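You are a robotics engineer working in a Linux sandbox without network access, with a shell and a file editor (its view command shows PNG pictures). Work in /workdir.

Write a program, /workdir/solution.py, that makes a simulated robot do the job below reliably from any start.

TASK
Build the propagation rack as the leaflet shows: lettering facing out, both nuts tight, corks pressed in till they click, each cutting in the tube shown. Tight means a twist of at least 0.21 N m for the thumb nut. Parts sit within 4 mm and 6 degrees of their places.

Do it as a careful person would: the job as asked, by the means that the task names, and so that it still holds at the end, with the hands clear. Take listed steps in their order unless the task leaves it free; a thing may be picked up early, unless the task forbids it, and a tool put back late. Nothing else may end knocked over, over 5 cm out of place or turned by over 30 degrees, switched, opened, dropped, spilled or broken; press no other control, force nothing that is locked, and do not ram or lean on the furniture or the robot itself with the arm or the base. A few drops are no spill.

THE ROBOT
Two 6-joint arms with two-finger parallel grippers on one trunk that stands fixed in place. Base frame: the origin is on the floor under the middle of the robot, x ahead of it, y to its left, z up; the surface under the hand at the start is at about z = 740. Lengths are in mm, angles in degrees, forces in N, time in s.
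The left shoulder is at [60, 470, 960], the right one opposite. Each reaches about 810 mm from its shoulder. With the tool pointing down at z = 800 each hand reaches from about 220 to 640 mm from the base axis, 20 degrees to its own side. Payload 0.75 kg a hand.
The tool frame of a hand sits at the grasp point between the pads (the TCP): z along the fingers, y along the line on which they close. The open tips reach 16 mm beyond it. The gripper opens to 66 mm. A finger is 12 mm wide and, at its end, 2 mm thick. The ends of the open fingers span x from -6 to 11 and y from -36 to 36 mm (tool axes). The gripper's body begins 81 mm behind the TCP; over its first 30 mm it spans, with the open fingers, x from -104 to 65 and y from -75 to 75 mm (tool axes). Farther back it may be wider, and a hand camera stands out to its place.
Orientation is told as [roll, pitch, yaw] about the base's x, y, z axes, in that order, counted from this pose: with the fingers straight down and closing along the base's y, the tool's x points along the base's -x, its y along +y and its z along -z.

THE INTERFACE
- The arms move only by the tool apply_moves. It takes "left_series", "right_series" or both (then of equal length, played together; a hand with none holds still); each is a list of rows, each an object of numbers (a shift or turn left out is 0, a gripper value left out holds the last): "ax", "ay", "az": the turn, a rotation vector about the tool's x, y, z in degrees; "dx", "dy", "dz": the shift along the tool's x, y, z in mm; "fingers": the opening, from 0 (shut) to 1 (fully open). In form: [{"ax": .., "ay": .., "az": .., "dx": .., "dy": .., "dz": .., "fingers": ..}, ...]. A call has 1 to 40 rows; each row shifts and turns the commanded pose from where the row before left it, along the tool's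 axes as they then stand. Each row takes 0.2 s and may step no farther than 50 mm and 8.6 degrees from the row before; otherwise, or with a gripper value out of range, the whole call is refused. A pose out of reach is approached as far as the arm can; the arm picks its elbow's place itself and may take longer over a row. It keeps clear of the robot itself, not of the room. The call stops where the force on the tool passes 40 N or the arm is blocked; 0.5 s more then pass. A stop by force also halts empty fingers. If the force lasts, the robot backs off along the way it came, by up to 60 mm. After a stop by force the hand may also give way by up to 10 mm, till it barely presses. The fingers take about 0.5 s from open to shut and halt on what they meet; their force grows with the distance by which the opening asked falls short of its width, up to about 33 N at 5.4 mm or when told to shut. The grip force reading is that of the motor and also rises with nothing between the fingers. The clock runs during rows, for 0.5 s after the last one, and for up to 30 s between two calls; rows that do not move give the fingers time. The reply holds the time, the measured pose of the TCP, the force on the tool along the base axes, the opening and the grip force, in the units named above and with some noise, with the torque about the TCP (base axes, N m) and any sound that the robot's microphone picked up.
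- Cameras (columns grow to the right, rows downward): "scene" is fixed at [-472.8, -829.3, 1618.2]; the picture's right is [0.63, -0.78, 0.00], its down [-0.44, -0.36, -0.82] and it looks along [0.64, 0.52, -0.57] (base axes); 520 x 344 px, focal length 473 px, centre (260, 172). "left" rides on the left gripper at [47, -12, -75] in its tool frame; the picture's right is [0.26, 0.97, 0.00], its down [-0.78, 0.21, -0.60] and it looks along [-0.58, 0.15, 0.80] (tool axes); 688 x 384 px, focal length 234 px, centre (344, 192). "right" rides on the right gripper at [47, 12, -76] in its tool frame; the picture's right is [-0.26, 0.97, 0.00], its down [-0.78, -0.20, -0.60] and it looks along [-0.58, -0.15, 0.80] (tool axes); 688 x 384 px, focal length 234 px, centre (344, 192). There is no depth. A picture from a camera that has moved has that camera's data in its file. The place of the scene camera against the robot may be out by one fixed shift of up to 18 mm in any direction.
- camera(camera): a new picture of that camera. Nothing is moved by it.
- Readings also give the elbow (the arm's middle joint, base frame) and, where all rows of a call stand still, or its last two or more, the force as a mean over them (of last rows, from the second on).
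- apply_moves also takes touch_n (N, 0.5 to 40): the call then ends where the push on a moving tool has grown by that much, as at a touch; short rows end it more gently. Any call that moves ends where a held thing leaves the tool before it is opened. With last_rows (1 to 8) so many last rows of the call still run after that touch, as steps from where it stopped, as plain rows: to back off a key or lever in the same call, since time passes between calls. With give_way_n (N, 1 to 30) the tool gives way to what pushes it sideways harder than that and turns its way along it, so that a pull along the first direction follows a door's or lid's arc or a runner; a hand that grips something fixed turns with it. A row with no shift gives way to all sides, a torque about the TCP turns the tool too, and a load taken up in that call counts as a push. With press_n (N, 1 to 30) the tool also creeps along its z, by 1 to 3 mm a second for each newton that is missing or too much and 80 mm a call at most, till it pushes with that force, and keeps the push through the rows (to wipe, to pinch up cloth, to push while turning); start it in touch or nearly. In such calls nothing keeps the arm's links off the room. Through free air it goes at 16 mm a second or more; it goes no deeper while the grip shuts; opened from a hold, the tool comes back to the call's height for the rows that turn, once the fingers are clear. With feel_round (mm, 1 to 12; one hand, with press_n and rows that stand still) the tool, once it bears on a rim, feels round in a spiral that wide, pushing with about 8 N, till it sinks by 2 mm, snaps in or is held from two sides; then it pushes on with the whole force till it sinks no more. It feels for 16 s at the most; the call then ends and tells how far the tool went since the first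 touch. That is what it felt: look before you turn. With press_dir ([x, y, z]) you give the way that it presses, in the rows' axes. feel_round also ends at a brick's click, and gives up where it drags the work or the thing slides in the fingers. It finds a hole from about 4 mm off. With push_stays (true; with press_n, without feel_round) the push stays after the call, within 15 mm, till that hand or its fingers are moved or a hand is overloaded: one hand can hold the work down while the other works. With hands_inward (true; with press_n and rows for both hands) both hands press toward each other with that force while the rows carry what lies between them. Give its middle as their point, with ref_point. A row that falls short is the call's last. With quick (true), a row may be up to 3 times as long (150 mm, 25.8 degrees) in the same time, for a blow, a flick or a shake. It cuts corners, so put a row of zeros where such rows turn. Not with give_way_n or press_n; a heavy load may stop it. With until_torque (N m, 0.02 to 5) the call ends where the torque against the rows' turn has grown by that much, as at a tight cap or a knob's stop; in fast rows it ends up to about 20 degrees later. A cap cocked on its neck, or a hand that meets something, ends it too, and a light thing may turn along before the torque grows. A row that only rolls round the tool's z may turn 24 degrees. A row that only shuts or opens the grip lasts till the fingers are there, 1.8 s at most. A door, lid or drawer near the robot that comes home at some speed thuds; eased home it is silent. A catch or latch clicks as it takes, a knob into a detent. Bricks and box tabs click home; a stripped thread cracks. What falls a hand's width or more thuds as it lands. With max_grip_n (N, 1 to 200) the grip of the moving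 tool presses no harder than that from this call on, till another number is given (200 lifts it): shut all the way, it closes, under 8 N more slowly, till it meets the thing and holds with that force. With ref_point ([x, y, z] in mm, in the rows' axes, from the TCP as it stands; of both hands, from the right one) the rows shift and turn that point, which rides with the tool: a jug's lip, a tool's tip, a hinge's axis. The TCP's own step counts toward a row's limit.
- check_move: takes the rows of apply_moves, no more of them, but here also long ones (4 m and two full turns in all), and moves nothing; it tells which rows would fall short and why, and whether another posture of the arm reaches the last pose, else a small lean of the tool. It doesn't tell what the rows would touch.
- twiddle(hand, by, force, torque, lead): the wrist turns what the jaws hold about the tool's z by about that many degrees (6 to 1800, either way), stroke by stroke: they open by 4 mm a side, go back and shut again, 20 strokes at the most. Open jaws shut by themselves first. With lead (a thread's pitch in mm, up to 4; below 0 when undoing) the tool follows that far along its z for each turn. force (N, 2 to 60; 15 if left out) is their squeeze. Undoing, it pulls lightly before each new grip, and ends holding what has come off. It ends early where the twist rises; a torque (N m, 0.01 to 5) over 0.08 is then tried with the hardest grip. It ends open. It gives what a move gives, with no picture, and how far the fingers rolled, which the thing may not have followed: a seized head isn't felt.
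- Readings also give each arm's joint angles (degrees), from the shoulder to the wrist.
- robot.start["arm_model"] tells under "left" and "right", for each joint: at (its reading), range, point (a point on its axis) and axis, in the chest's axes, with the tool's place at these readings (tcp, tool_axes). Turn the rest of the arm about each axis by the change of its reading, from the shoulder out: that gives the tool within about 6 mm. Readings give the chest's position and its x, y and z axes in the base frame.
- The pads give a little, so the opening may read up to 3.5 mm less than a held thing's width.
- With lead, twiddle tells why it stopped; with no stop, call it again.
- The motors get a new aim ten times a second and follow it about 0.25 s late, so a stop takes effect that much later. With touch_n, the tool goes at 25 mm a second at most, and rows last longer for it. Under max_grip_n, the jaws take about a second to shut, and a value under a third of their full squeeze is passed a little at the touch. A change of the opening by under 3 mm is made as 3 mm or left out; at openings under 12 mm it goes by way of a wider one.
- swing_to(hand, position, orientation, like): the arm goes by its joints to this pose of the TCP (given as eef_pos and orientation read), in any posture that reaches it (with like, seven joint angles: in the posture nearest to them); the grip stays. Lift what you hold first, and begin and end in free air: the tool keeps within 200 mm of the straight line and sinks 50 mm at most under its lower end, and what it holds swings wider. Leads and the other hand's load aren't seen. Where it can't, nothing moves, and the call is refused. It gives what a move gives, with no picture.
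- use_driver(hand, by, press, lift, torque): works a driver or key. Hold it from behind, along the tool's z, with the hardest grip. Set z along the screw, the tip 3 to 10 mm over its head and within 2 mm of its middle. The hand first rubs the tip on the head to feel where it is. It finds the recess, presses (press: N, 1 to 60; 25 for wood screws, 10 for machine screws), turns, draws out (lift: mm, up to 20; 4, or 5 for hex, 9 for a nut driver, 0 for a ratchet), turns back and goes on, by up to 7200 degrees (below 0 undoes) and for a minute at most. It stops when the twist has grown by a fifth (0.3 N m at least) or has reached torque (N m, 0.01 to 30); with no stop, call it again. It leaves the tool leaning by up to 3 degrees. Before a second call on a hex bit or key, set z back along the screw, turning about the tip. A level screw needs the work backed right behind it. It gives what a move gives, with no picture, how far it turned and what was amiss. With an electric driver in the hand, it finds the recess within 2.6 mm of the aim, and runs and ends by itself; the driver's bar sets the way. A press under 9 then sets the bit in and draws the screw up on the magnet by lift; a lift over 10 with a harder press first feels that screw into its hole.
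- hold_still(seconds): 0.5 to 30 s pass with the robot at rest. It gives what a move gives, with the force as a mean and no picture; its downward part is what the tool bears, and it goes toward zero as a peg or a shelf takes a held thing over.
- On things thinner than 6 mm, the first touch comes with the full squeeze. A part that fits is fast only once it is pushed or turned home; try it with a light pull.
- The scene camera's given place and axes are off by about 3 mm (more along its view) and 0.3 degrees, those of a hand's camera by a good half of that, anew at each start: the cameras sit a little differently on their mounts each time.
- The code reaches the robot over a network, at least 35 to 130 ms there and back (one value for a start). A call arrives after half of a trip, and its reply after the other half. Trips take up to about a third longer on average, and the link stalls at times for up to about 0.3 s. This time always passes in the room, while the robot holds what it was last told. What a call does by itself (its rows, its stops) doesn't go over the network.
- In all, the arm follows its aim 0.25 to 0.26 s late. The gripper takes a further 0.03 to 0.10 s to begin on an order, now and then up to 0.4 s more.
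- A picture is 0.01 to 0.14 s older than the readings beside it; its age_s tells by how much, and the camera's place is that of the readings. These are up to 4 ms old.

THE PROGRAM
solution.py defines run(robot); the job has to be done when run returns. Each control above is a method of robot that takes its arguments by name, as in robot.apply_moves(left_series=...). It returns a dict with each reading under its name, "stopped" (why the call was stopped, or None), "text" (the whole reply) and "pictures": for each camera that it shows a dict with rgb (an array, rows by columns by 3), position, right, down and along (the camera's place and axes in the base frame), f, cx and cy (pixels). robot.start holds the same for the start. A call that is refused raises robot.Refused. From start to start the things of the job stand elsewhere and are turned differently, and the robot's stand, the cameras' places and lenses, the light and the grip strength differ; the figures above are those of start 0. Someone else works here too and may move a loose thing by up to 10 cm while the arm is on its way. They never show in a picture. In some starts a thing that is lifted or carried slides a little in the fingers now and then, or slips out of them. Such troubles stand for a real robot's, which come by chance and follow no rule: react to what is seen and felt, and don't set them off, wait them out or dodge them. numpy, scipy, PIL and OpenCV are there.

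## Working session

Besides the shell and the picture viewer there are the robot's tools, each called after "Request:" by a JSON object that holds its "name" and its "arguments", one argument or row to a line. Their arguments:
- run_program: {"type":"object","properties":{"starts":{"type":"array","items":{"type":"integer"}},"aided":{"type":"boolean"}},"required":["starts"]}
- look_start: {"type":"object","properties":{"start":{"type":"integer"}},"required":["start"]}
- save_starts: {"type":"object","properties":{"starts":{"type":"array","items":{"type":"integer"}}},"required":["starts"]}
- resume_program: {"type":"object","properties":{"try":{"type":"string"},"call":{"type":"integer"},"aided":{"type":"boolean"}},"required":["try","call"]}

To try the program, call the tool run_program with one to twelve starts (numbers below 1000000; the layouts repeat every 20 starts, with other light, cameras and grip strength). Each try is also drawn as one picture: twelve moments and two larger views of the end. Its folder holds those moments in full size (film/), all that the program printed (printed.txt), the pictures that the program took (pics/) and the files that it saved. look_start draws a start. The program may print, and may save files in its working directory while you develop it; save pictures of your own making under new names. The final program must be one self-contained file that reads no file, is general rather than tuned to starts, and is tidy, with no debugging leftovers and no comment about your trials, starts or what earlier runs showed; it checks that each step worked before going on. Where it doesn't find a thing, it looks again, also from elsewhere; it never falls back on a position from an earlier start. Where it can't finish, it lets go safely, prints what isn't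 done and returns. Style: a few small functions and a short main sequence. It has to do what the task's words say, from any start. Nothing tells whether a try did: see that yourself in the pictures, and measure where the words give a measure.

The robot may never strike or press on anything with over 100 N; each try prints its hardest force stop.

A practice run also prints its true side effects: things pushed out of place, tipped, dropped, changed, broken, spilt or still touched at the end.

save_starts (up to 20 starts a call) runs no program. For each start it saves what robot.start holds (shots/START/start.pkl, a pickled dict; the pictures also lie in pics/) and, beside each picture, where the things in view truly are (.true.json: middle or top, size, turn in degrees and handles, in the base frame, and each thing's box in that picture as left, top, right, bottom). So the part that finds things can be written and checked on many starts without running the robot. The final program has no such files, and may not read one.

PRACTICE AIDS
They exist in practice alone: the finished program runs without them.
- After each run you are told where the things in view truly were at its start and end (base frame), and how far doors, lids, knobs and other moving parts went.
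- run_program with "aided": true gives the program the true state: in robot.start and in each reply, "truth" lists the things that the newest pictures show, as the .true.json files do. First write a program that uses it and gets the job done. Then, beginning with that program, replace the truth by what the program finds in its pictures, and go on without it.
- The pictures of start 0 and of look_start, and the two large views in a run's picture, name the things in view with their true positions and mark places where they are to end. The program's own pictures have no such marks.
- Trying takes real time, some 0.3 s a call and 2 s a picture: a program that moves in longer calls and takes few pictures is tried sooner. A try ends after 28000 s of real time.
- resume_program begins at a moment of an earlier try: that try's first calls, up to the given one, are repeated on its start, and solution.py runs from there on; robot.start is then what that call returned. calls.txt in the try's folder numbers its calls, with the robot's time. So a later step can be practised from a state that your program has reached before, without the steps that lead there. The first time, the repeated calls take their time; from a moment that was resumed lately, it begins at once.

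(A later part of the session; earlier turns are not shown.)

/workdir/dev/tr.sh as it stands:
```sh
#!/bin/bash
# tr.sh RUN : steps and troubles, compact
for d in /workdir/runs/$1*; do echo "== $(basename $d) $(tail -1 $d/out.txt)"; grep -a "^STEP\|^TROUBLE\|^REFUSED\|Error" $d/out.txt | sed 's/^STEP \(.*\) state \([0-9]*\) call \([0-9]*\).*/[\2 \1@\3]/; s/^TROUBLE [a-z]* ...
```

Request:
{"name": "run_program", "arguments": {
  "starts": [201,202,204,205,211,213,214,215,216,217,219,208]
}}

```text
start 201: the program ran to its end; ended at 2944 s after 1684 calls; force stops 0; side effects: none; picture: runs/036_start201/film.png
truly, at the start (base frame, mm): rack base middle [444.0, -90.0, 753.0], turned -90.0 degrees; rack rail middle [320.0, -103.0, 746.0], turned -91.0 degrees; name plate middle [335.0, 255.0, 770.0], turned -90.0 degrees; rack upright middle [495.0, 305.0, 798.0], turned -90.0 degrees; rack upright middle [495.0, 205.0, 798.0], turned -90.0 degrees; rooting tube middle [370.0, -316.0, 804.0], turned -90.0 degrees; green cutting middle [351.0, -282.0, 786.0], turned 156.0 degrees; rooting tube middle [370.0, -372.0, 804.0], turned -90.0 degrees; pink cutting middle [490.0, -316.0, 845.0], turned -90.0 degrees; rooting tube middle [370.0, -428.0, 804.0], turned -90.0 degrees; white cutting middle [490.0, -484.0, 845.0], turned -90.0 degrees; rooting tube middle [370.0, -484.0, 804.0], turned -90.0 degrees; purple cutting middle [490.0, -372.0, 845.0], turned -90.0 degrees; thumb nut middle [438.0, 300.0, 757.0], turned -90.0 degrees; thumb nut middle [438.0, 210.0, 757.0], turned -90.0 degrees; bored cork middle [385.0, 336.0, 760.0], turned -90.0 degrees
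truly, at the end (base frame, mm): rack base middle [444.0, -90.0, 753.0], turned -90.0 degrees; rack rail middle [456.0, -89.0, 833.0], turned -89.0 degrees; name plate middle [408.0, -90.0, 772.0], turned -89.0 degrees; rack upright middle [456.0, 55.0, 800.0], turned -91.0 degrees; rack upright middle [457.0, -235.0, 800.0], turned 89.0 degrees; rooting tube middle [457.0, 1.0, 806.0], turned 14.0 degrees; green cutting middle [493.0, 5.0, 851.0], turned -85.0 degrees; rooting tube middle [457.0, -59.0, 806.0], turned 46.0 degrees; pink cutting middle [494.0, -58.0, 851.0], turned -88.0 degrees; rooting tube middle [458.0, -119.0, 806.0], turned 45.0 degrees; white cutting middle [494.0, -119.0, 851.0], turned -89.0 degrees; rooting tube middle [459.0, -180.0, 806.0], turned 16.0 degrees; purple cutting middle [495.0, -179.0, 851.0], turned -89.0 degrees; thumb nut middle [456.0, 55.0, 847.0], turned -17.0 degrees; thumb nut middle [457.0, -235.0, 847.0], turned 169.0 degrees; bored cork middle [457.0, 1.0, 862.0], turned -21.0 degrees

start 202: the program ran to its end; ended at 2943 s after 1639 calls; force stops 0; side effects: none; picture: runs/036_start202/film.png
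truly, at the start (base frame, mm): rack base middle [522.0, 26.0, 753.0], turned -111.0 degrees; rack rail middle [355.0, 28.0, 746.0], turned -85.0 degrees; name plate middle [385.0, 355.0, 770.0], turned -90.0 degrees; rack upright middle [545.0, 405.0, 798.0], turned -90.0 degrees; rack upright middle [545.0, 305.0, 798.0], turned -90.0 degrees; rooting tube middle [420.0, -216.0, 804.0], turned -90.0 degrees; green cutting middle [540.0, -328.0, 845.0], turned -90.0 degrees; rooting tube middle [420.0, -272.0, 804.0], turned -90.0 degrees; pink cutting middle [540.0, -216.0, 845.0], turned -90.0 degrees; white cutting middle [540.0, -384.0, 845.0], turned -90.0 degrees; rooting tube middle [420.0, -384.0, 804.0], turned -90.0 degrees; purple cutting middle [269.0, -284.0, 742.0], turned 27.0 degrees; thumb nut middle [488.0, 400.0, 757.0], turned -90.0 degrees; thumb nut middle [488.0, 310.0, 757.0], turned -90.0 degrees; bored cork middle [435.0, 436.0, 760.0], turned -90.0 degrees; bored cork middle [435.0, 382.0, 760.0], turned -90.0 degrees
truly, at the end (base frame, mm): rack base middle [523.0, 26.0, 753.0], turned -112.0 degrees; rack rail middle [534.0, 22.0, 833.0], turned -111.0 degrees; name plate middle [489.0, 40.0, 772.0], turned -111.0 degrees; rack upright middle [587.0, 157.0, 800.0], turned -112.0 degrees; rack upright middle [481.0, -113.0, 800.0], turned -114.0 degrees; rooting tube middle [569.0, 106.0, 806.0], turned 142.0 degrees; green cutting middle [603.0, 92.0, 851.0], turned -111.0 degrees; rooting tube middle [546.0, 50.0, 806.0], turned 23.0 degrees; pink cutting middle [581.0, 38.0, 851.0], turned -110.0 degrees; rooting tube middle [524.0, -5.0, 806.0], turned 24.0 degrees; white cutting middle [558.0, -22.0, 851.0], turned -117.0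 degrees; rooting tube middle [503.0, -62.0, 806.0], turned -110.0 degrees; purple cutting middle [537.0, -76.0, 851.0], turned -113.0 degrees; thumb nut middle [587.0, 157.0, 847.0], turned 174.0 degrees; thumb nut middle [481.0, -113.0, 847.0], turned 134.0 degrees; bored cork middle [569.0, 105.0, 862.0], turned -22.0 degrees

start 204: the program ran to its end; ended at 3016 s after 1661 calls; force stops 0; side effects: none; picture: runs/036_start204/film.png
truly, at the start (base frame, mm): rack base middle [501.0, 39.0, 753.0], turned -88.0 degrees; rack rail middle [361.0, 38.0, 746.0], turned -93.0 degrees; name plate middle [385.0, 355.0, 770.0], turned -90.0 degrees; rack upright middle [628.0, 415.0, 757.0], turned 161.0 degrees; rack upright middle [545.0, 305.0, 798.0], turned -90.0 degrees; rooting tube middle [399.0, -222.0, 804.0], turned -97.0 degrees; green cutting middle [505.0, -348.0, 845.0], turned -97.0 degrees; rooting tube middle [393.0, -278.0, 804.0], turned -97.0 degrees; pink cutting middle [535.0, -267.0, 750.0], turned 173.0 degrees; rooting tube middle [386.0, -334.0, 804.0], turned -97.0 degrees; white cutting middle [498.0, -404.0, 845.0], turned -97.0 degrees; rooting tube middle [379.0, -389.0, 804.0], turned -97.0 degrees; purple cutting middle [603.0, -310.0, 766.0], turned 36.0 degrees; thumb nut middle [488.0, 400.0, 757.0], turned -90.0 degrees; thumb nut middle [488.0, 310.0, 757.0], turned -90.0 degrees; bored cork middle [435.0, 436.0, 760.0], turned -90.0 degrees
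truly, at the end (base frame, mm): rack base middle [501.0, 39.0, 753.0], turned -88.0 degrees; rack rail middle [513.0, 39.0, 833.0], turned -88.0 degrees; name plate middle [465.0, 37.0, 772.0], turned -89.0 degrees; rack upright middle [517.0, -106.0, 800.0], turned 90.0 degrees; rooting tube middle [512.0, 129.0, 806.0], turned -12.0 degrees; green cutting middle [549.0, 130.0, 851.0], turned -89.0 degrees; rooting tube middle [513.0, 69.0, 806.0], turned 18.0 degrees; pink cutting middle [547.0, 84.0, 850.0], turned -65.0 degrees; rooting tube middle [515.0, 9.0, 806.0], turned 16.0 degrees; white cutting middle [552.0, 11.0, 851.0], turned -87.0 degrees; rooting tube middle [517.0, -51.0, 806.0], turned 47.0 degrees; purple cutting middle [554.0, -48.0, 851.0], turned -86.0 degrees; thumb nut middle [517.0, -106.0, 847.0], turned 89.0 degrees; bored cork middle [513.0, 129.0, 862.0], turned -14.0 degrees; bored cork middle [514.0, 70.0, 862.0], turned -23.0 degrees; bored cork middle [516.0, 9.0, 862.0], turned -44.0 degrees

start 205: the program ran to its end; ended at 3201 s after 1713 calls; force stops 0; side effects: none; picture: runs/036_start205/film.png
truly, at the start (base frame, mm): rack base middle [423.0, -73.0, 753.0], turned -84.0 degrees; rack rail middle [259.0, -100.0, 746.0], turned -86.0 degrees; name plate middle [285.0, 255.0, 770.0], turned -90.0 degrees; rack upright middle [445.0, 305.0, 798.0], turned -90.0 degrees; rack upright middle [445.0, 205.0, 798.0], turned -90.0 degrees; rooting tube middle [315.0, -318.0, 804.0], turned -89.0 degrees; green cutting middle [437.0, -426.0, 845.0], turned -89.0 degrees; rooting tube middle [316.0, -374.0, 804.0], turned -89.0 degrees; pink cutting middle [434.0, -314.0, 845.0], turned -89.0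 degrees; rooting tube middle [318.0, -430.0, 804.0], turned -89.0 degrees; white cutting middle [439.0, -482.0, 845.0], turned -89.0 degrees; rooting tube middle [319.0, -486.0, 804.0], turned -89.0 degrees; purple cutting middle [436.0, -370.0, 845.0], turned -89.0 degrees; thumb nut middle [388.0, 300.0, 757.0], turned -90.0 degrees; thumb nut middle [384.0, 376.0, 750.0], turned 176.0 degrees; bored cork middle [335.0, 336.0, 760.0], turned -90.0 degrees
truly, at the end (base frame, mm): rack base middle [423.0, -73.0, 753.0], turned -84.0 degrees; rack rail middle [435.0, -70.0, 833.0], turned -84.0 degrees; name plate middle [388.0, -77.0, 772.0], turned -84.0 degrees; rack upright middle [420.0, 73.0, 800.0], turned -86.0 degrees; rack upright middle [450.0, -215.0, 800.0], turned 96.0 degrees; rooting tube middle [426.0, 18.0, 806.0], turned 26.0 degrees; green cutting middle [463.0, 17.0, 851.0], turned -92.0 degrees; rooting tube middle [432.0, -42.0, 806.0], turned 68.0 degrees; pink cutting middle [468.0, -36.0, 851.0], turned -81.0 degrees; rooting tube middle [438.0, -101.0, 806.0], turned -43.0 degrees; white cutting middle [475.0, -102.0, 850.0], turned -91.0 degrees; rooting tube middle [444.0, -160.0, 806.0], turned -24.0 degrees; purple cutting middle [733.0, -94.0, 760.0], turned -61.0 degrees; thumb nut middle [450.0, -215.0, 847.0], turned -129.0 degrees; thumb nut middle [420.0, 73.0, 847.0], turned 16.0 degrees; bored cork middle [427.0, 18.0, 862.0], turned 94.0 degrees
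Stopped, as no grip brings the purple cutting to its place. Not done: purple cutting.

start 211: the program ran to its end; ended at 3152 s after 1716 calls; force stops 0; side effects: none; picture: runs/036_start211/film.png
truly, at the start (base frame, mm): rack base middle [521.0, -65.0, 753.0], turned 92.0 degrees; rack rail middle [369.0, -79.0, 746.0], turned -94.0 degrees; name plate middle [385.0, 255.0, 770.0], turned -90.0 degrees; rack upright middle [545.0, 305.0, 798.0], turned -90.0 degrees; rack upright middle [545.0, 205.0, 798.0], turned -90.0 degrees; rooting tube middle [411.0, -329.0, 804.0], turned -91.0 degrees; green cutting middle [357.0, -367.0, 765.0], turned -35.0 degrees; rooting tube middle [410.0, -385.0, 804.0], turned -91.0 degrees; pink cutting middle [530.0, -330.0, 845.0], turned -91.0 degrees; rooting tube middle [409.0, -441.0, 804.0], turned -91.0 degrees; white cutting middle [528.0, -498.0, 845.0], turned -91.0 degrees; purple cutting middle [529.0, -386.0, 845.0], turned -91.0 degrees; thumb nut middle [482.0, 267.0, 757.0], turned 91.0 degrees; thumb nut middle [488.0, 210.0, 757.0], turned -90.0 degrees; bored cork middle [435.0, 336.0, 760.0], turned -90.0 degrees; bored cork middle [435.0, 282.0, 760.0], turned -90.0 degrees
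truly, at the end (base frame, mm): rack base middle [521.0, -65.0, 753.0], turned 92.0 degrees; rack rail middle [509.0, -65.0, 833.0], turned -88.0 degrees; name plate middle [557.0, -64.0, 772.0], turned 92.0 degrees; rack upright middle [505.0, 80.0, 800.0], turned -90.0 degrees; rack upright middle [513.0, -211.0, 800.0], turned 90.0 degrees; rooting tube middle [506.0, 25.0, 806.0], turned 45.0 degrees; green cutting middle [474.0, -155.0, 850.0], turned 89.0 degrees; rooting tube middle [508.0, -34.0, 806.0], turned 13.0 degrees; pink cutting middle [476.0, -110.0, 850.0], turned 115.0 degrees; rooting tube middle [510.0, -95.0, 806.0], turned -130.0 degrees; white cutting middle [474.0, -19.0, 850.0], turned 66.0 degrees; rooting tube middle [512.0, -155.0, 806.0], turned -118.0 degrees; purple cutting middle [469.0, 24.0, 851.0], turned 91.0 degrees; thumb nut middle [505.0, 80.0, 847.0], turned 69.0 degrees; thumb nut middle [513.0, -211.0, 847.0], turned -100.0 degrees; bored cork middle [505.0, 25.0, 862.0], turned 151.0 degrees

start 213: the program ran to its end; ended at 3089 s after 1738 calls; force stops 0; side effects: none; picture: runs/036_start213/film.png
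truly, at the start (base frame, mm): rack base middle [417.0, -83.0, 753.0], turned -86.0 degrees; rack rail middle [256.0, -103.0, 746.0], turned -90.0 degrees; name plate middle [279.0, 262.0, 770.0], turned -93.0 degrees; rack upright middle [530.0, 276.0, 748.0], turned -14.0 degrees; rack upright middle [437.0, 204.0, 798.0], turned -93.0 degrees; rooting tube middle [320.0, -316.0, 804.0], turned -90.0 degrees; green cutting middle [440.0, -428.0, 845.0], turned -90.0 degrees; rooting tube middle [320.0, -372.0, 804.0], turned -90.0 degrees; pink cutting middle [440.0, -316.0, 845.0], turned -90.0 degrees; rooting tube middle [320.0, -428.0, 804.0], turned -90.0 degrees; white cutting middle [434.0, -545.0, 759.0], turned 120.0 degrees; rooting tube middle [320.0, -484.0, 804.0], turned -90.0 degrees; purple cutting middle [440.0, -372.0, 845.0], turned -90.0 degrees; thumb nut middle [384.0, 302.0, 757.0], turned -93.0 degrees; thumb nut middle [393.0, 352.0, 757.0], turned -96.0 degrees; bored cork middle [333.0, 341.0, 760.0], turned -93.0 degrees
truly, at the end (base frame, mm): rack base middle [418.0, -83.0, 753.0], turned -86.0 degrees; rack rail middle [430.0, -83.0, 833.0], turned -86.0 degrees; name plate middle [382.0, -86.0, 772.0], turned -86.0 degrees; rack upright middle [420.0, 63.0, 800.0], turned -88.0 degrees; rack upright middle [440.0, -226.0, 800.0], turned -87.0 degrees; rooting tube middle [425.0, 7.0, 806.0], turned 39.0 degrees; green cutting middle [461.0, 8.0, 851.0], turned -88.0 degrees; rooting tube middle [429.0, -52.0, 806.0], turned 46.0 degrees; pink cutting middle [466.0, -52.0, 853.0], turned -90.0 degrees; rooting tube middle [433.0, -112.0, 806.0], turned -71.0 degrees; white cutting middle [470.0, -113.0, 851.0], turned -92.0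 degrees; rooting tube middle [437.0, -172.0, 806.0], turned -10.0 degrees; purple cutting middle [474.0, -169.0, 851.0], turned -85.0 degrees; thumb nut middle [440.0, -226.0, 847.0], turned -146.0 degrees; thumb nut middle [420.0, 63.0, 847.0], turned -47.0 degrees; bored cork middle [425.0, 7.0, 862.0], turned 24.0 degrees

start 214: the program ran to its end; ended at 647 s after 363 calls; force stops 0; side effects: pr upright1 on the floor; picture: runs/036_start214/film.png
truly, at the start (base frame, mm): rack base middle [502.0, 33.0, 753.0], turned -86.0 degrees; rack rail middle [353.0, 22.0, 746.0], turned -101.0 degrees; name plate middle [385.0, 355.0, 770.0], turned -90.0 degrees; rack upright middle [545.0, 405.0, 798.0], turned -90.0 degrees; rack upright middle [545.0, 305.0, 798.0], turned -90.0 degrees; rooting tube middle [411.0, -231.0, 804.0], turned -89.0 degrees; green cutting middle [704.0, -386.0, 759.0], turned -171.0 degrees; rooting tube middle [413.0, -287.0, 804.0], turned -89.0 degrees; pink cutting middle [531.0, -228.0, 845.0], turned -89.0 degrees; rooting tube middle [414.0, -343.0, 804.0], turned -89.0 degrees; white cutting middle [535.0, -396.0, 845.0], turned -89.0 degrees; rooting tube middle [416.0, -399.0, 804.0], turned -89.0 degrees; purple cutting middle [532.0, -284.0, 845.0], turned -89.0 degrees; thumb nut middle [488.0, 400.0, 757.0], turned -90.0 degrees; thumb nut middle [488.0, 310.0, 757.0], turned -90.0 degrees; bored cork middle [435.0, 436.0, 760.0], turned -90.0 degrees
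truly, at the end (base frame, mm): rack base middle [502.0, 33.0, 753.0], turned -86.0 degrees; rack rail middle [353.0, 22.0, 746.0], turned -101.0 degrees; name plate middle [466.0, 29.0, 772.0], turned -86.0 degrees; rooting tube middle [411.0, -231.0, 804.0], turned -89.0 degrees; green cutting middle [704.0, -386.0, 759.0], turned -171.0 degrees; rooting tube middle [413.0, -287.0, 804.0], turned -89.0 degrees; pink cutting middle [531.0, -228.0, 845.0], turned -89.0 degrees; rooting tube middle [414.0, -343.0, 804.0], turned -89.0 degrees; white cutting middle [535.0, -396.0, 845.0], turned -89.0 degrees; rooting tube middle [416.0, -399.0, 804.0], turned -89.0 degrees; purple cutting middle [532.0, -284.0, 845.0], turned -89.0 degrees; thumb nut middle [488.0, 310.0, 757.0], turned -90.0 degrees; bored cork middle [435.0, 328.0, 760.0], turned -90.0 degrees; bored cork middle [452.0, 235.0, 754.0], turned -180.0 degrees; cuttings board middle [473.0, -313.0, 772.0], turned -89.0 degrees; fittings board middle [470.0, 355.0, 752.0], turned -90.0 degrees
Stopped, as the upright is nowhere to be seen. Not done: upright, upright, rail, thumb nut, thumb nut, tube, tube, tube, tube, cork, cork, cork, cork, green cutting, pink cutting, white cutting, purple cutting.

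start 215: the program ran to its end; ended at 3069 s after 1757 calls; force stops 0; side effects: none; picture: runs/036_start215/film.png
truly, at the start (base frame, mm): rack base middle [506.0, -34.0, 753.0], turned -93.0 degrees; rack rail middle [382.0, -49.0, 746.0], turned -83.0 degrees; name plate middle [385.0, 305.0, 770.0], turned -90.0 degrees; rack upright middle [653.0, 379.0, 765.0], turned -93.0 degrees; rack upright middle [545.0, 255.0, 798.0], turned -90.0 degrees; rooting tube middle [417.0, -276.0, 804.0], turned -91.0 degrees; green cutting middle [535.0, -389.0, 845.0], turned -91.0 degrees; rooting tube middle [416.0, -332.0, 804.0], turned -91.0 degrees; pink cutting middle [536.0, -277.0, 845.0], turned -91.0 degrees; rooting tube middle [416.0, -388.0, 804.0], turned -91.0 degrees; white cutting middle [534.0, -445.0, 845.0], turned -91.0 degrees; rooting tube middle [415.0, -444.0, 804.0], turned -91.0 degrees; purple cutting middle [536.0, -333.0, 845.0], turned -91.0 degrees; thumb nut middle [488.0, 318.0, 757.0], turned -33.0 degrees; thumb nut middle [485.0, 406.0, 757.0], turned 97.0 degrees; bored cork middle [435.0, 332.0, 760.0], turned -90.0 degrees
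truly, at the end (base frame, mm): rack base middle [506.0, -34.0, 753.0], turned -93.0 degrees; rack rail middle [518.0, -34.0, 833.0], turned -93.0 degrees; name plate middle [470.0, -33.0, 772.0], turned -93.0 degrees; rack upright middle [525.0, 110.0, 800.0], turned -94.0 degrees; rack upright middle [511.0, -179.0, 800.0], turned -94.0 degrees; rooting tube middle [523.0, 56.0, 806.0], turned 26.0 degrees; green cutting middle [559.0, 48.0, 851.0], turned -102.0 degrees; rooting tube middle [520.0, -5.0, 806.0], turned 6.0 degrees; pink cutting middle [557.0, -8.0, 853.0], turned -96.0 degrees; rooting tube middle [518.0, -64.0, 806.0], turned 24.0 degrees; white cutting middle [554.0, -66.0, 851.0], turned -94.0 degrees; rooting tube middle [515.0, -124.0, 806.0], turned -123.0 degrees; purple cutting middle [551.0, -126.0, 851.0], turned -93.0 degrees; thumb nut middle [511.0, -179.0, 847.0], turned -63.0 degrees; thumb nut middle [525.0, 110.0, 847.0], turned -11.0 degrees; bored cork middle [523.0, 56.0, 862.0], turned -12.0 degrees

start 216: the program ran to its end; ended at 2873 s after 1650 calls; force stops 0; side effects: none; picture: runs/036_start216/film.png
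truly, at the start (base frame, mm): rack base middle [466.0, -122.0, 753.0], turned -107.0 degrees; rack rail middle [309.0, -129.0, 746.0], turned -91.0 degrees; name plate middle [335.0, 205.0, 770.0], turned -90.0 degrees; rack upright middle [495.0, 255.0, 798.0], turned -90.0 degrees; rack upright middle [495.0, 155.0, 798.0], turned -90.0 degrees; rooting tube middle [351.0, -370.0, 804.0], turned -92.0 degrees; green cutting middle [466.0, -487.0, 845.0], turned -92.0 degrees; rooting tube middle [349.0, -426.0, 804.0], turned -92.0 degrees; pink cutting middle [471.0, -375.0, 845.0], turned -92.0 degrees; rooting tube middle [347.0, -482.0, 804.0], turned -92.0 degrees; white cutting middle [464.0, -543.0, 845.0], turned -92.0 degrees; rooting tube middle [344.0, -538.0, 804.0], turned -92.0 degrees; purple cutting middle [468.0, -431.0, 845.0], turned -92.0 degrees; thumb nut middle [431.0, 224.0, 757.0], turned -87.0 degrees; thumb nut middle [438.0, 160.0, 757.0], turned -90.0 degrees; bored cork middle [385.0, 286.0, 760.0], turned -90.0 degrees
truly, at the end (base frame, mm): rack base middle [466.0, -122.0, 753.0], turned -107.0 degrees; rack rail middle [478.0, -126.0, 833.0], turned -107.0 degrees; name plate middle [432.0, -111.0, 772.0], turned -106.0 degrees; rack upright middle [520.0, 13.0, 800.0], turned -106.0 degrees; rack upright middle [435.0, -264.0, 800.0], turned -109.0 degrees; rooting tube middle [505.0, -40.0, 806.0], turned 26.0 degrees; green cutting middle [538.0, -58.0, 851.0], turned -120.0 degrees; rooting tube middle [488.0, -97.0, 806.0], turned 46.0 degrees; pink cutting middle [524.0, -107.0, 852.0], turned -105.0 degrees; rooting tube middle [470.0, -155.0, 806.0], turned 132.0 degrees; white cutting middle [506.0, -167.0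, 853.0], turned -108.0 degrees; rooting tube middle [453.0, -211.0, 806.0], turned 16.0 degrees; purple cutting middle [488.0, -223.0, 852.0], turned -109.0 degrees; thumb nut middle [520.0, 13.0, 847.0], turned 0.0 degrees; thumb nut middle [435.0, -264.0, 847.0], turned -42.0 degrees; bored cork middle [506.0, -40.0, 862.0], turned 145.0 degrees

start 217: the program ran to its end; ended at 3143 s after 1739 calls; force stops 0; side effects: none; picture: runs/036_start217/film.png
truly, at the start (base frame, mm): rack base middle [511.0, 36.0, 753.0], turned -93.0 degrees; rack rail middle [401.0, 49.0, 746.0], turned -95.0 degrees; name plate middle [385.0, 355.0, 770.0], turned -90.0 degrees; rack upright middle [630.0, 467.0, 748.0], turned -146.0 degrees; rack upright middle [545.0, 305.0, 798.0], turned -90.0 degrees; rooting tube middle [400.0, -221.0, 804.0], turned -95.0 degrees; green cutting middle [378.0, -240.0, 742.0], turned 161.0 degrees; rooting tube middle [395.0, -277.0, 804.0], turned -95.0 degrees; pink cutting middle [519.0, -232.0, 845.0], turned -95.0 degrees; rooting tube middle [390.0, -333.0, 804.0], turned -95.0 degrees; white cutting middle [504.0, -399.0, 845.0], turned -95.0 degrees; rooting tube middle [385.0, -389.0, 804.0], turned -95.0 degrees; purple cutting middle [514.0, -287.0, 845.0], turned -95.0 degrees; thumb nut middle [487.0, 350.0, 757.0], turned 14.0 degrees; thumb nut middle [488.0, 284.0, 757.0], turned -21.0 degrees; bored cork middle [435.0, 436.0, 760.0], turned -90.0 degrees
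truly, at the end (base frame, mm): rack base middle [511.0, 36.0, 753.0], turned -93.0 degrees; rack rail middle [523.0, 35.0, 833.0], turned -92.0 degrees; name plate middle [475.0, 36.0, 772.0], turned -93.0 degrees; rack upright middle [530.0, 180.0, 800.0], turned -95.0 degrees; rack upright middle [517.0, -110.0, 800.0], turned 86.0 degrees; rooting tube middle [528.0, 125.0, 806.0], turned -19.0 degrees; green cutting middle [565.0, 122.0, 853.0], turned -95.0 degrees; rooting tube middle [526.0, 65.0, 806.0], turned 9.0 degrees; pink cutting middle [562.0, 61.0, 851.0], turned -96.0 degrees; rooting tube middle [523.0, 5.0, 806.0], turned 10.0 degrees; white cutting middle [560.0, 4.0, 852.0], turned -92.0 degrees; rooting tube middle [520.0, -55.0, 806.0], turned 28.0 degrees; purple cutting middle [557.0, -54.0, 851.0], turned -88.0 degrees; thumb nut middle [530.0, 180.0, 847.0], turned -47.0 degrees; thumb nut middle [517.0, -110.0, 847.0], turned 26.0 degrees; bored cork middle [528.0, 125.0, 862.0], turned -32.0 degrees

start 219: the program ran to its end; ended at 2001 s after 1135 calls; force stops 0; side effects: none; picture: runs/036_start219/film.png
truly, at the start (base frame, mm): rack base middle [451.0, -181.0, 753.0], turned -80.0 degrees; rack rail middle [304.0, -193.0, 746.0], turned -91.0 degrees; name plate middle [335.0, 155.0, 770.0], turned -90.0 degrees; rack upright middle [597.0, 191.0, 748.0], turned -147.0 degrees; rack upright middle [495.0, 105.0, 798.0], turned -90.0 degrees; rooting tube middle [370.0, -416.0, 804.0], turned -90.0 degrees; green cutting middle [490.0, -528.0, 845.0], turned -90.0 degrees; rooting tube middle [370.0, -472.0, 804.0], turned -90.0 degrees; pink cutting middle [490.0, -416.0, 845.0], turned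 -90.0 degrees; rooting tube middle [370.0, -528.0, 804.0], turned -90.0 degrees; white cutting middle [490.0, -584.0, 845.0], turned -90.0 degrees; rooting tube middle [370.0, -584.0, 804.0], turned -90.0 degrees; purple cutting middle [490.0, -472.0, 845.0], turned -90.0 degrees; thumb nut middle [437.0, 164.0, 757.0], turned -73.0 degrees; thumb nut middle [439.0, 234.0, 757.0], turned 99.0 degrees; bored cork middle [385.0, 236.0, 760.0], turned -90.0 degrees
truly, at the end (base frame, mm): rack base middle [451.0, -181.0, 753.0], turned -80.0 degrees; rack rail middle [462.0, -180.0, 833.0], turned -81.0 degrees; name plate middle [415.0, -187.0, 772.0], turned -80.0 degrees; rack upright middle [439.0, -36.0, 800.0], turned -81.0 degrees; rack upright middle [487.0, -322.0, 801.0], turned 100.0 degrees; rooting tube middle [370.0, -416.0, 804.0], turned -90.0 degrees; green cutting middle [490.0, -528.0, 845.0], turned -90.0 degrees; rooting tube middle [370.0, -472.0, 804.0], turned -90.0 degrees; pink cutting middle [490.0, -416.0, 845.0], turned -90.0 degrees; rooting tube middle [370.0, -528.0, 804.0], turned -90.0 degrees; white cutting middle [490.0, -584.0, 845.0], turned -90.0 degrees; rooting tube middle [370.0, -584.0, 804.0], turned -90.0 degrees; purple cutting middle [490.0, -472.0, 845.0], turned -90.0 degrees; thumb nut middle [487.0, -323.0, 847.0], turned -100.0 degrees; thumb nut middle [439.0, -36.0, 847.0], turned -177.0 degrees; bored cork middle [384.0, 236.0, 760.0], turned -90.0 degrees
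Stopped, as no grip brings the thumb nut to its place. Not done: thumb nut, tube, tube, tube, tube, cork, cork, cork, cork, green cutting, pink cutting, white cutting, purple cutting.

start 208: the program ran to its end; ended at 3750 s after 2020 calls; force stops 0; side effects: none; picture: runs/036_start208/film.png
truly, at the start (base frame, mm): rack base middle [401.0, -56.0, 753.0], turned -93.0 degrees; rack rail middle [260.0, -56.0, 746.0], turned -87.0 degrees; name plate middle [285.0, 255.0, 770.0], turned -90.0 degrees; rack upright middle [445.0, 305.0, 798.0], turned -90.0 degrees; rack upright middle [445.0, 205.0, 798.0], turned -90.0 degrees; rooting tube middle [280.0, -332.0, 804.0], turned -81.0 degrees; green cutting middle [415.0, -424.0, 845.0], turned -81.0 degrees; rooting tube middle [288.0, -387.0, 804.0], turned -81.0 degrees; pink cutting middle [425.0, -269.0, 742.0], turned 100.0 degrees; rooting tube middle [297.0, -443.0, 804.0], turned -81.0 degrees; white cutting middle [463.0, -540.0, 759.0], turned 156.0 degrees; rooting tube middle [305.0, -498.0, 804.0], turned -81.0 degrees; purple cutting middle [490.0, -403.0, 763.0], turned -73.0 degrees; thumb nut middle [388.0, 300.0, 757.0], turned -90.0 degrees; thumb nut middle [388.0, 210.0, 757.0], turned -90.0 degrees; bored cork middle [335.0, 336.0, 760.0], turned -90.0 degrees
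truly, at the end (base frame, mm): rack base middle [401.0, -56.0, 753.0], turned -93.0 degrees; rack rail middle [413.0, -57.0, 833.0], turned -93.0 degrees; name plate middle [366.0, -55.0, 772.0], turned -93.0 degrees; rack upright middle [421.0, 88.0, 800.0], turned -94.0 degrees; rack upright middle [405.0, -201.0, 800.0], turned -93.0 degrees; rooting tube middle [419.0, 33.0, 806.0], turned 129.0 degrees; green cutting middle [456.0, 30.0, 851.0], turned -94.0 degrees; rooting tube middle [416.0, -27.0, 806.0], turned 60.0 degrees; pink cutting middle [453.0, -28.0, 851.0], turned -91.0 degrees; rooting tube middle [412.0, -86.0, 806.0], turned -45.0 degrees; white cutting middle [449.0, -91.0, 851.0], turned -98.0 degrees; rooting tube middle [409.0, -145.0, 806.0], turned -3.0 degrees; purple cutting middle [445.0, -147.0, 851.0], turned -93.0 degrees; thumb nut middle [405.0, -201.0, 847.0], turned -43.0 degrees; bored cork middle [420.0, 33.0, 862.0], turned 11.0 degrees; bored cork middle [413.0, -86.0, 862.0], turned 177.0 degrees
```

```bash
cd /workdir; ls runs | tail -15; dev/tr.sh 036 | head -150
```

```text
034_start119
035_start109
035_start116
036_start201
036_start202
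036_start204
036_start205
036_start208
036_start211
036_start213
036_start214
036_start215
036_start216
036_start217
036_start219
== 036_start201 cpu 103.2 calls 1684
 [1 plate@91] [2 upright@133] [3 upright@203] [4 rail@248] [5 nut@301] [6 nut@577] [7 tube@952] [8 tube@1003] [9 tube@1056] [10 tube@1110] [11 cork@1165] [12 cork@1227] [13 cork@1287] !cork lost [14 cork@1375] [15 green@1439] [16 pink@1515] [17 white@1573] [18 purple@1626]
== 036_start202 cpu 109.8 calls 1639
 [1 plate@91] [2 upright@133] [3 upright@190] [4 rail@233] !rail lost [5 nut@304] [6 nut@661] [7 tube@864] [8 tube@935] [9 tube@987] [10 tube@1040] !base lost x2 [11 cork@1130] [12 cork@1192] [13 cork@1258] [14 cork@1323] [15 green@1387] [16 pink@1447] [17 white@1508] !white lost [18 purple@1579]
== 036_start204 cpu 114.6 calls 1661
 [1 plate@110] [2 upright@152] [3 upright@225] [4 rail@295] !rail does not go in [5 nut@408] [6 nut@603] [7 tube@935] [8 tube@987] [9 tube@1039] [10 tube@1091] [11 cork@1145] REFUSED swing_to it found no way there; nothing moved [12 cork@1206] [13 cork@1277] [14 cork@1342] [15 green@1405] [16 pink@1462] [17 white@1516] [18 purple@1569] !purple lost
== 036_start205 cpu 141.9 calls 1713
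 [1 plate@77] [2 upright@118] [3 upright@188] [4 rail@230] [5 nut@277] [6 nut@480] !nut lost [7 tube@885] [8 tube@936] [9 tube@999] [10 tube@1051] [11 cork@1106] [12 cork@1169] [13 cork@1230] [14 cork@1291] [15 green@1360] [16 pink@1413] [17 white@1465] [18 purple@1519] !purple lost TROUBLE purple no grip brings the purple to its place x11
== 036_start208 cpu 166.7 calls 2020
 [1 plate@118] !plate does not go in x2 [2 upright@237] [3 upright@306] [4 rail@351] [5 nut@398] [6 nut@613] [7 tube@866] [8 tube@918] [9 tube@972] [10 tube@1024] [11 cork@1077] [12 cork@1136] [13 cork@1198] [14 cork@1266] !cork does not go in [15 green@1357] !right arm was stopped: the held thing left the tool !green lost x2 [16 pink@1798] [17 white@1870] [18 purple@1942]
== 036_start211 cpu 122.9 calls 1716
 [1 plate@90] [2 upright@152] [3 upright@222] [4 rail@267] [5 nut@318] [6 nut@658] [7 tube@900] !right arm finds no clear way x3 [8 tube@956] [9 tube@1008] [10 tube@1063] [11 cork@1116] [12 cork@1180] REFUSED swing_to it found no way there; nothing moved [13 cork@1251] [14 cork@1316] [15 purple@1377] !left arm cannot reach there [16 white@1499] [17 pink@1554] !right arm cannot reach there [18 green@1658]
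== 036_start213 cpu 129.6 calls 1738
 [1 plate@91] [2 upright@146] [3 upright@215] [4 rail@277] !rail lost [5 nut@345] [6 nut@543] [7 tube@972] [8 tube@1024] [9 tube@1089] [10 tube@1141] [11 cork@1195] [12 cork@1255] [13 cork@1320] [14 cork@1385] [15 green@1456] [16 pink@1510] [17 white@1564] !white lost x2 [18 purple@1686]
== 036_start214 cpu 42.5 calls 363
 [1 plate@90] [2 upright@133] !upright lost
== 036_start215 cpu 118.5 calls 1757
 [1 plate@77] [2 upright@148] !upright does not go in [3 upright@289] [4 rail@383] [5 nut@435] [6 nut@725] [7 tube@1000] [8 tube@1051] [9 tube@1118] [10 tube@1169] [11 cork@1220] !cork lost [12 cork@1328] REFUSED swing_to it found no way there; nothing moved [13 cork@1398] [14 cork@1462] [15 green@1525] [16 pink@1583] [17 white@1644] [18 purple@1699]
== 036_start216 cpu 106.7 calls 1650
 [1 plate@77] [2 upright@120] [3 upright@190] [4 rail@231] [5 nut@282] [6 nut@698] [7 tube@937] [8 tube@989] [9 tube@1042] [10 tube@1094] [11 cork@1148] [12 cork@1209] !left arm cannot reach there [13 cork@1295] [14 cork@1360] [15 green@1433] [16 pink@1486] [17 white@1540] [18 purple@1594]
== 036_start217 cpu 114.5 calls 1739
 [1 plate@91] [2 upright@133] [3 upright@204] [4 rail@284] !rail does not go in [5 nut@368] [6 nut@567] !left arm was stopped: the held thing left the tool [7 tube@936] !base lost [8 tube@1000] [9 tube@1059] [10 tube@1129] [11 cork@1182] [12 cork@1255] [13 cork@1317] [14 cork@1381] [15 green@1444] [16 pink@1517] [17 white@1575] [18 purple@1652] !purple does not go in
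== 036_start219 cpu 83.0 calls 1135
 [1 plate@77] [2 upright@132] !right arm finds no clear way [3 upright@227] [4 rail@289] [5 nut@337] !left arm was stopped: the held thing left the tool [6 nut@644] !right arm was stopped: the held thing left the tool !nut lost x2 !nut does not go in !nut lost x2 TROUBLE nut no grip brings the nut to its place x6
```

```bash
cd /workdir; wc -l src/*.py; cat src/20_arm.py
```

```text
   100 src/00_head.py
    91 src/10_solids.py
   115 src/15_shapes.py
   216 src/20_arm.py
   149 src/30_calib.py
   159 src/40_fit.py
   128 src/45_world.py
   193 src/50_find.py
    52 src/55_survey.py
   121 src/56_all.py
   181 src/60_plan.py
   127 src/70_handle.py
   108 src/80_build.py
    86 src/85_nuts.py
    26 src/86_corks.py
   121 src/90_main.py
  1973 total
# ---------------------------------------------------------------- the arms

UPPER_ARM, FOREARM, HAND_LENGTH = np.array([59.55, 0, 300]), 300.0, 199.7
JOINT_LOW = np.array([-170, -95, 30, -168, 10, -170])     # the elbow and the wrist stay bent
JOINT_HIGH = np.array([170, 66, 165, 168, 122, 170])
UPPER_BALLS = np.vstack([balls((0, 0, 0, 70), (0, 0, 300, 42), 6), [[60, 0, 300, 42]]])
FORE_BALLS = balls((0, 0, 60, 34), (0, 0, 270, 38), 6)
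OPENING, CAMERA_PLACE = 66.0, (47.2, -12.5, -75.4)     # the left camera; the right one mirrors it


def link_poses(q):
    """Upper arm, forearm and tool, seen from the shoulder."""
    upper = spin(2, q[..., 0]) @ spin(1, q[..., 1])
    fore = upper @ shift(*UPPER_ARM) @ spin(1, q[..., 2])
    wrist = fore @ shift(z=FOREARM) @ spin(2, q[..., 3]) @ spin(1, q[..., 4])
    return upper, fore, wrist @ shift(z=HAND_LENGTH) @ spin(2, q[..., 5])


def joint_angles(tool):
    """The joints that give this tool pose, seen from the shoulder; NaN if it is too far."""
    wrist = tool[..., :3, 3] - HAND_LENGTH * tool[..., :3, 2]
    upper, crank = norm(UPPER_ARM), np.arctan2(UPPER_ARM[0], UPPER_ARM[2])
    cos = ((wrist ** 2).sum(-1) - upper ** 2 - FOREARM ** 2) / (2 * upper * FOREARM)
    bend = np.arccos(np.where(abs(cos) <= 1, cos, np.nan))
    shoulder = (np.arctan2(norm(wrist[..., :2], axis=-1), wrist[..., 2]) - crank
                - np.arctan2(FOREARM * np.sin(bend), upper + FOREARM * cos))
    waist, shoulder, elbow = heading(wrist), np.degrees(shoulder), np.degrees(bend + crank)
    rest = spin(1, -shoulder - elbow) @ spin(2, -waist) @ tool
    return np.stack([waist, shoulder, elbow, heading(rest[..., :3, 2]), tilt(rest),
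                     heading(rest[..., 2, :2] * [-1, 1])], -1)


def lead(q, way):
    """How far the joints' aims must lead, against gravity and friction, when they turn that way."""
    reach = norm(put(link_poses(q)[1], [0, 0, FOREARM])[:2]) / 600
    fore, roll, bend = np.radians([q[1] + q[2], q[3], q[4]])
    sag = [0, -1.51 * reach, -.47, .6 * np.sin(fore) * np.sin(bend) * np.sin(roll),
           -.31 * (np.cos(fore) * np.sin(bend) + np.sin(fore) * np.cos(bend) * np.cos(roll)), 0]
    return sag + np.tanh(way / 0.25) * [.26, .87 * reach, .32, .08, .08, .2]


class Arm:
    """One arm.  Joint angles are as read; poses are true ones, by the calibration in `errors`."""

    def __init__(self, robot, side):
        self.robot, self.side = robot, side
        self.shoulder = shift(*robot.start["chest position"]) @ shift(*robot.start["arm_model"][side]["point"][1])
        self.errors = np.zeros((3, 6))    # of the shoulder's pose, the joints and the camera's pose
        self.read(robot.start)
        self.aim = self.read_pose
        picture = robot.start["pictures"][side]
        self.mount = inv(self.read_pose) @ frame(picture["position"], picture["along"], picture["right"])
        self.mount[:3, 3] = np.multiply(CAMERA_PLACE, [1, np.sign(self.shoulder[1, 3]), 1])
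        self.other = self.held = None
        self.clicks = 0

    def read(self, reply):
        turn = Rotation.from_euler("xyz", reply[self.side + "_orientation"], degrees=True).as_rotvec(degrees=True)
        self.read_pose = nudge(np.r_[reply[self.side + "_eef_pos"], turn]) @ spin(1, 180)
        self.q, self.posture = joint_angles(inv(self.shoulder) @ self.read_pose), reply[self.side + "_joint angles"]
        self.width, self.force = reply[self.side + "_gripper_width"], np.array(reply[self.side + "_contact_force"])

    def order(self, control, **options):
        """Calls one of the robot's controls and keeps both arms' readings up to date."""
        reply = getattr(self.robot, control)(**options)
        self.read(reply)
        self.other.read(reply)
        self.clicks += any(sound in str(reply.get("heard")) for sound in ("snap", "click"))
        return reply

    def links(self, q):
        return [self.shoulder @ nudge(self.errors[0]) @ link for link in link_poses(q + self.errors[1])]

    def tool(self, q=None):
        return self.links(self.q if q is None else q)[2]

    def camera(self, q):
        return self.tool(q) @ self.mount @ nudge(self.errors[2])

    def solve(self, tool, slack=0):
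        """The joints for these tool poses; NaN where they are out of range."""
        q = joint_angles(inv(self.shoulder @ nudge(self.errors[0])) @ tool) - self.errors[1]
        return np.where(((q > JOINT_LOW - slack) & (q < JOINT_HIGH + slack)).all(-1, keepdims=True), q, np.nan)

    def reach(self, tool):
        q = self.solve(tool, 8)
        if np.isnan(q).any():
            raise Trouble("the %s arm cannot reach there" % self.side)
        return q

    def body(self, q, width=None, load=True):
        """The spheres that stand for the arm and what it holds."""
        upper, fore, tool = self.links(q)
        parts = [(upper, UPPER_BALLS), (fore, FORE_BALLS), (tool, hand_balls(self.width if width is None else width))]
        if self.held and load:
            parts.append((tool @ self.held.grip, self.held.shape.balls()))
        return np.concatenate([carried(pose, spheres) for pose, spheres in parts], -2)

    def rows_along(self, path):
        rows = []
        for goal in self.shoulder @ link_poses(np.array(path))[2]:
            rows.append(dict(zip(("dx", "dy", "dz", "ax", "ay", "az"), step_between(self.aim, goal).tolist())))
            self.aim = goal
        return rows

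    def ease_to(self, aim):
        start = joint_angles(inv(self.shoulder) @ self.aim)
        self.move(self.rows_along(np.linspace(start, aim, int(abs(aim - start).max() * 1.3) + 4)[1:]) + [{}])

    def send(self, rows, **options):
        """Plays the rows; gives the last reply."""
        for first in range(0, len(rows), 40):
            reply = self.order("apply_moves", **{self.side + "_series": rows[first:first + 40]}, **options)
            if reply["stopped"]:
                self.aim = self.read_pose
                break
        return reply

    def move(self, rows):
        reply = self.send(rows)
        if reply["stopped"]:
            raise Trouble("the %s arm was stopped: %s" % (self.side, reply["stopped"]))
        return reply

    def settle(self, goal):
        """Makes a small move with an aim that is given outright, since rows let the aim drift."""
        aim = goal + lead(goal, goal - self.q)
        pose = self.shoulder @ link_poses(aim)[2]
        angles = Rotation.from_matrix((pose @ spin(1, 180))[:3, :3]).as_euler("xyz", degrees=True)
        try:
            reply = self.order("swing_to", hand=self.side, position=pose[:3, 3].tolist(), orientation=angles.tolist(),
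                               like=list(self.posture))
        except self.robot.Refused:
            return self.ease_to(aim)
        self.aim = self.read_pose if reply["stopped"] else pose

    def travel(self, *goals, pace=1.0):
        """Goes straight by the joints from goal to goal, starting and ending gently."""
        rows = []
        for before, goal in zip((self.q,) + goals, goals):
            start = joint_angles(inv(self.shoulder) @ self.aim)
            for count in itertools.count(2):
                share = np.linspace(0, 1, count + 1)
                path = start + np.outer((share + (1 - np.cos(np.pi * share)) / 2) / 2, goal + lead(goal, goal - before) - start)
                poses = link_poses(path)[2]
                steps = inv(poses[:-1]) @ poses[1:]
                turns = Rotation.from_matrix(steps[:, :3, :3]).magnitude()
                if norm(steps[:, :3, 3], axis=1).max() < 48 * pace and np.degrees(turns.max()) < 8.3 * pace:
                    break
            rows += self.rows_along(path[1:]) + [{}]
        self.move(rows + [{}])

    def glide(self, goal, stride=6.0):
        """Moves the tool along a straight line, as far as the arm can follow it."""
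        step = step_between(self.tool(), goal)
        count = int(max(norm(step[:3]) / stride, norm(step[3:]) / 4)) + 1
        path = self.solve(np.array([self.tool() @ nudge(step * share) for share in np.linspace(0, 1, count + 1)[1:]]), 7)
        path = path[np.logical_and.accumulate(np.isfinite(path[:, 0]))]
        if len(path):
            self.move(self.rows_along([q + lead(q, (q - before) * count) for before, q in zip([self.q, *path], path)]) + [{}])

    def open_to(self, width):
        self.send([{"fingers": min(width / OPENING, 1.0)}, {}])

    def shut(self, force):
        self.send([{"fingers": 0.0}, {}, {}], max_grip_n=force)


class Approach:
    """Brings a tool to its goal along a line, step by step.  The large joints never turn back, since
    their friction would throw the tool aside: the wrist brings a point of the tool back to the line."""

    def __init__(self, arm, goal, line, point=(0, 0, 0), breadth=15.0):
        self.arm, self.goal, self.line, self.point, self.breadth = arm, goal, line, point, breadth
        self.fix = np.zeros(6)      # a step about the wrist that makes up for what has been seen to go amiss
        arm.settle(arm.reach(shift(*-self.left() * line) @ goal))
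        note("    settled", self.left(), step_between(shift(*-self.left() * line) @ goal, arm.tool()))

    def left(self):
        return (put(self.goal, self.point) - put(self.arm.tool(), self.point)) @ self.line

    def aim_for(self, tool, source):
        """The joints' aims that bring the tool to this pose, coming along the line from near the source."""
        wrist = shift(*put(tool, [0, 0, -HAND_LENGTH]))
        fix = wrist @ nudge(self.fix) @ inv(wrist)
        q = self.arm.reach(fix @ tool)
        return q + lead(q, q - self.arm.reach(shift(*-12 * self.line) @ fix @ source))

    def step(self, left, gain=0.5, in_touch=False, wander=0.0):
        """Goes to this distance from the goal and learns from where the tool ends."""
        arm, line, tool = self.arm, self.line, shift(*-left * self.line) @ self.goal
        arm.ease_to(self.aim_for(tool, tool))
        miss = put(arm.tool(), self.point) - put(tool, self.point)
        twist = np.radians(tool[:3, :3] @ step_between(tool, arm.tool())[3:]) @ line
        across, lever = np.eye(3) - np.outer(line, line), tool[:3, :3] @ np.add(self.point, [0, 0, HAND_LENGTH])
        effect = np.vstack([across @ np.cross(np.eye(3), lever).T, self.breadth * line, 30 * across])
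        wanted = np.r_[RANDOM.normal(0, wander, 4) - np.r_[across @ miss, self.breadth * twist], 0, 0, 0]
        turn = np.linalg.lstsq(effect, wanted, rcond=None)[0]
        sunk = (np.cross(turn, lever) + miss * (not in_touch)) @ line
        self.fix += gain * np.r_[-sunk * line, np.degrees(turn)]
        note("    stop", left, miss, np.degrees(twist))

    def push(self, force, until=lambda: False):
        """Leans on what the tool touches, harder and harder up to this force, and eases off again."""
        arm, start = self.arm, self.left()
        touch = self.aim_for(*[shift(*-start * self.line) @ self.goal] * 2)
        for depth in np.arange(4, 2.5 * force, 3.5):
            self.step(start - depth, 0.6, True)
            note("   push", depth, arm.force, self.left())
            if until() or -arm.force @ self.line > force or norm(arm.force) > 36 or self.left() < start - 8:
                break
        arm.ease_to(touch)

    def through(self, *stops):
        for left in stops:
            self.step(left)
```

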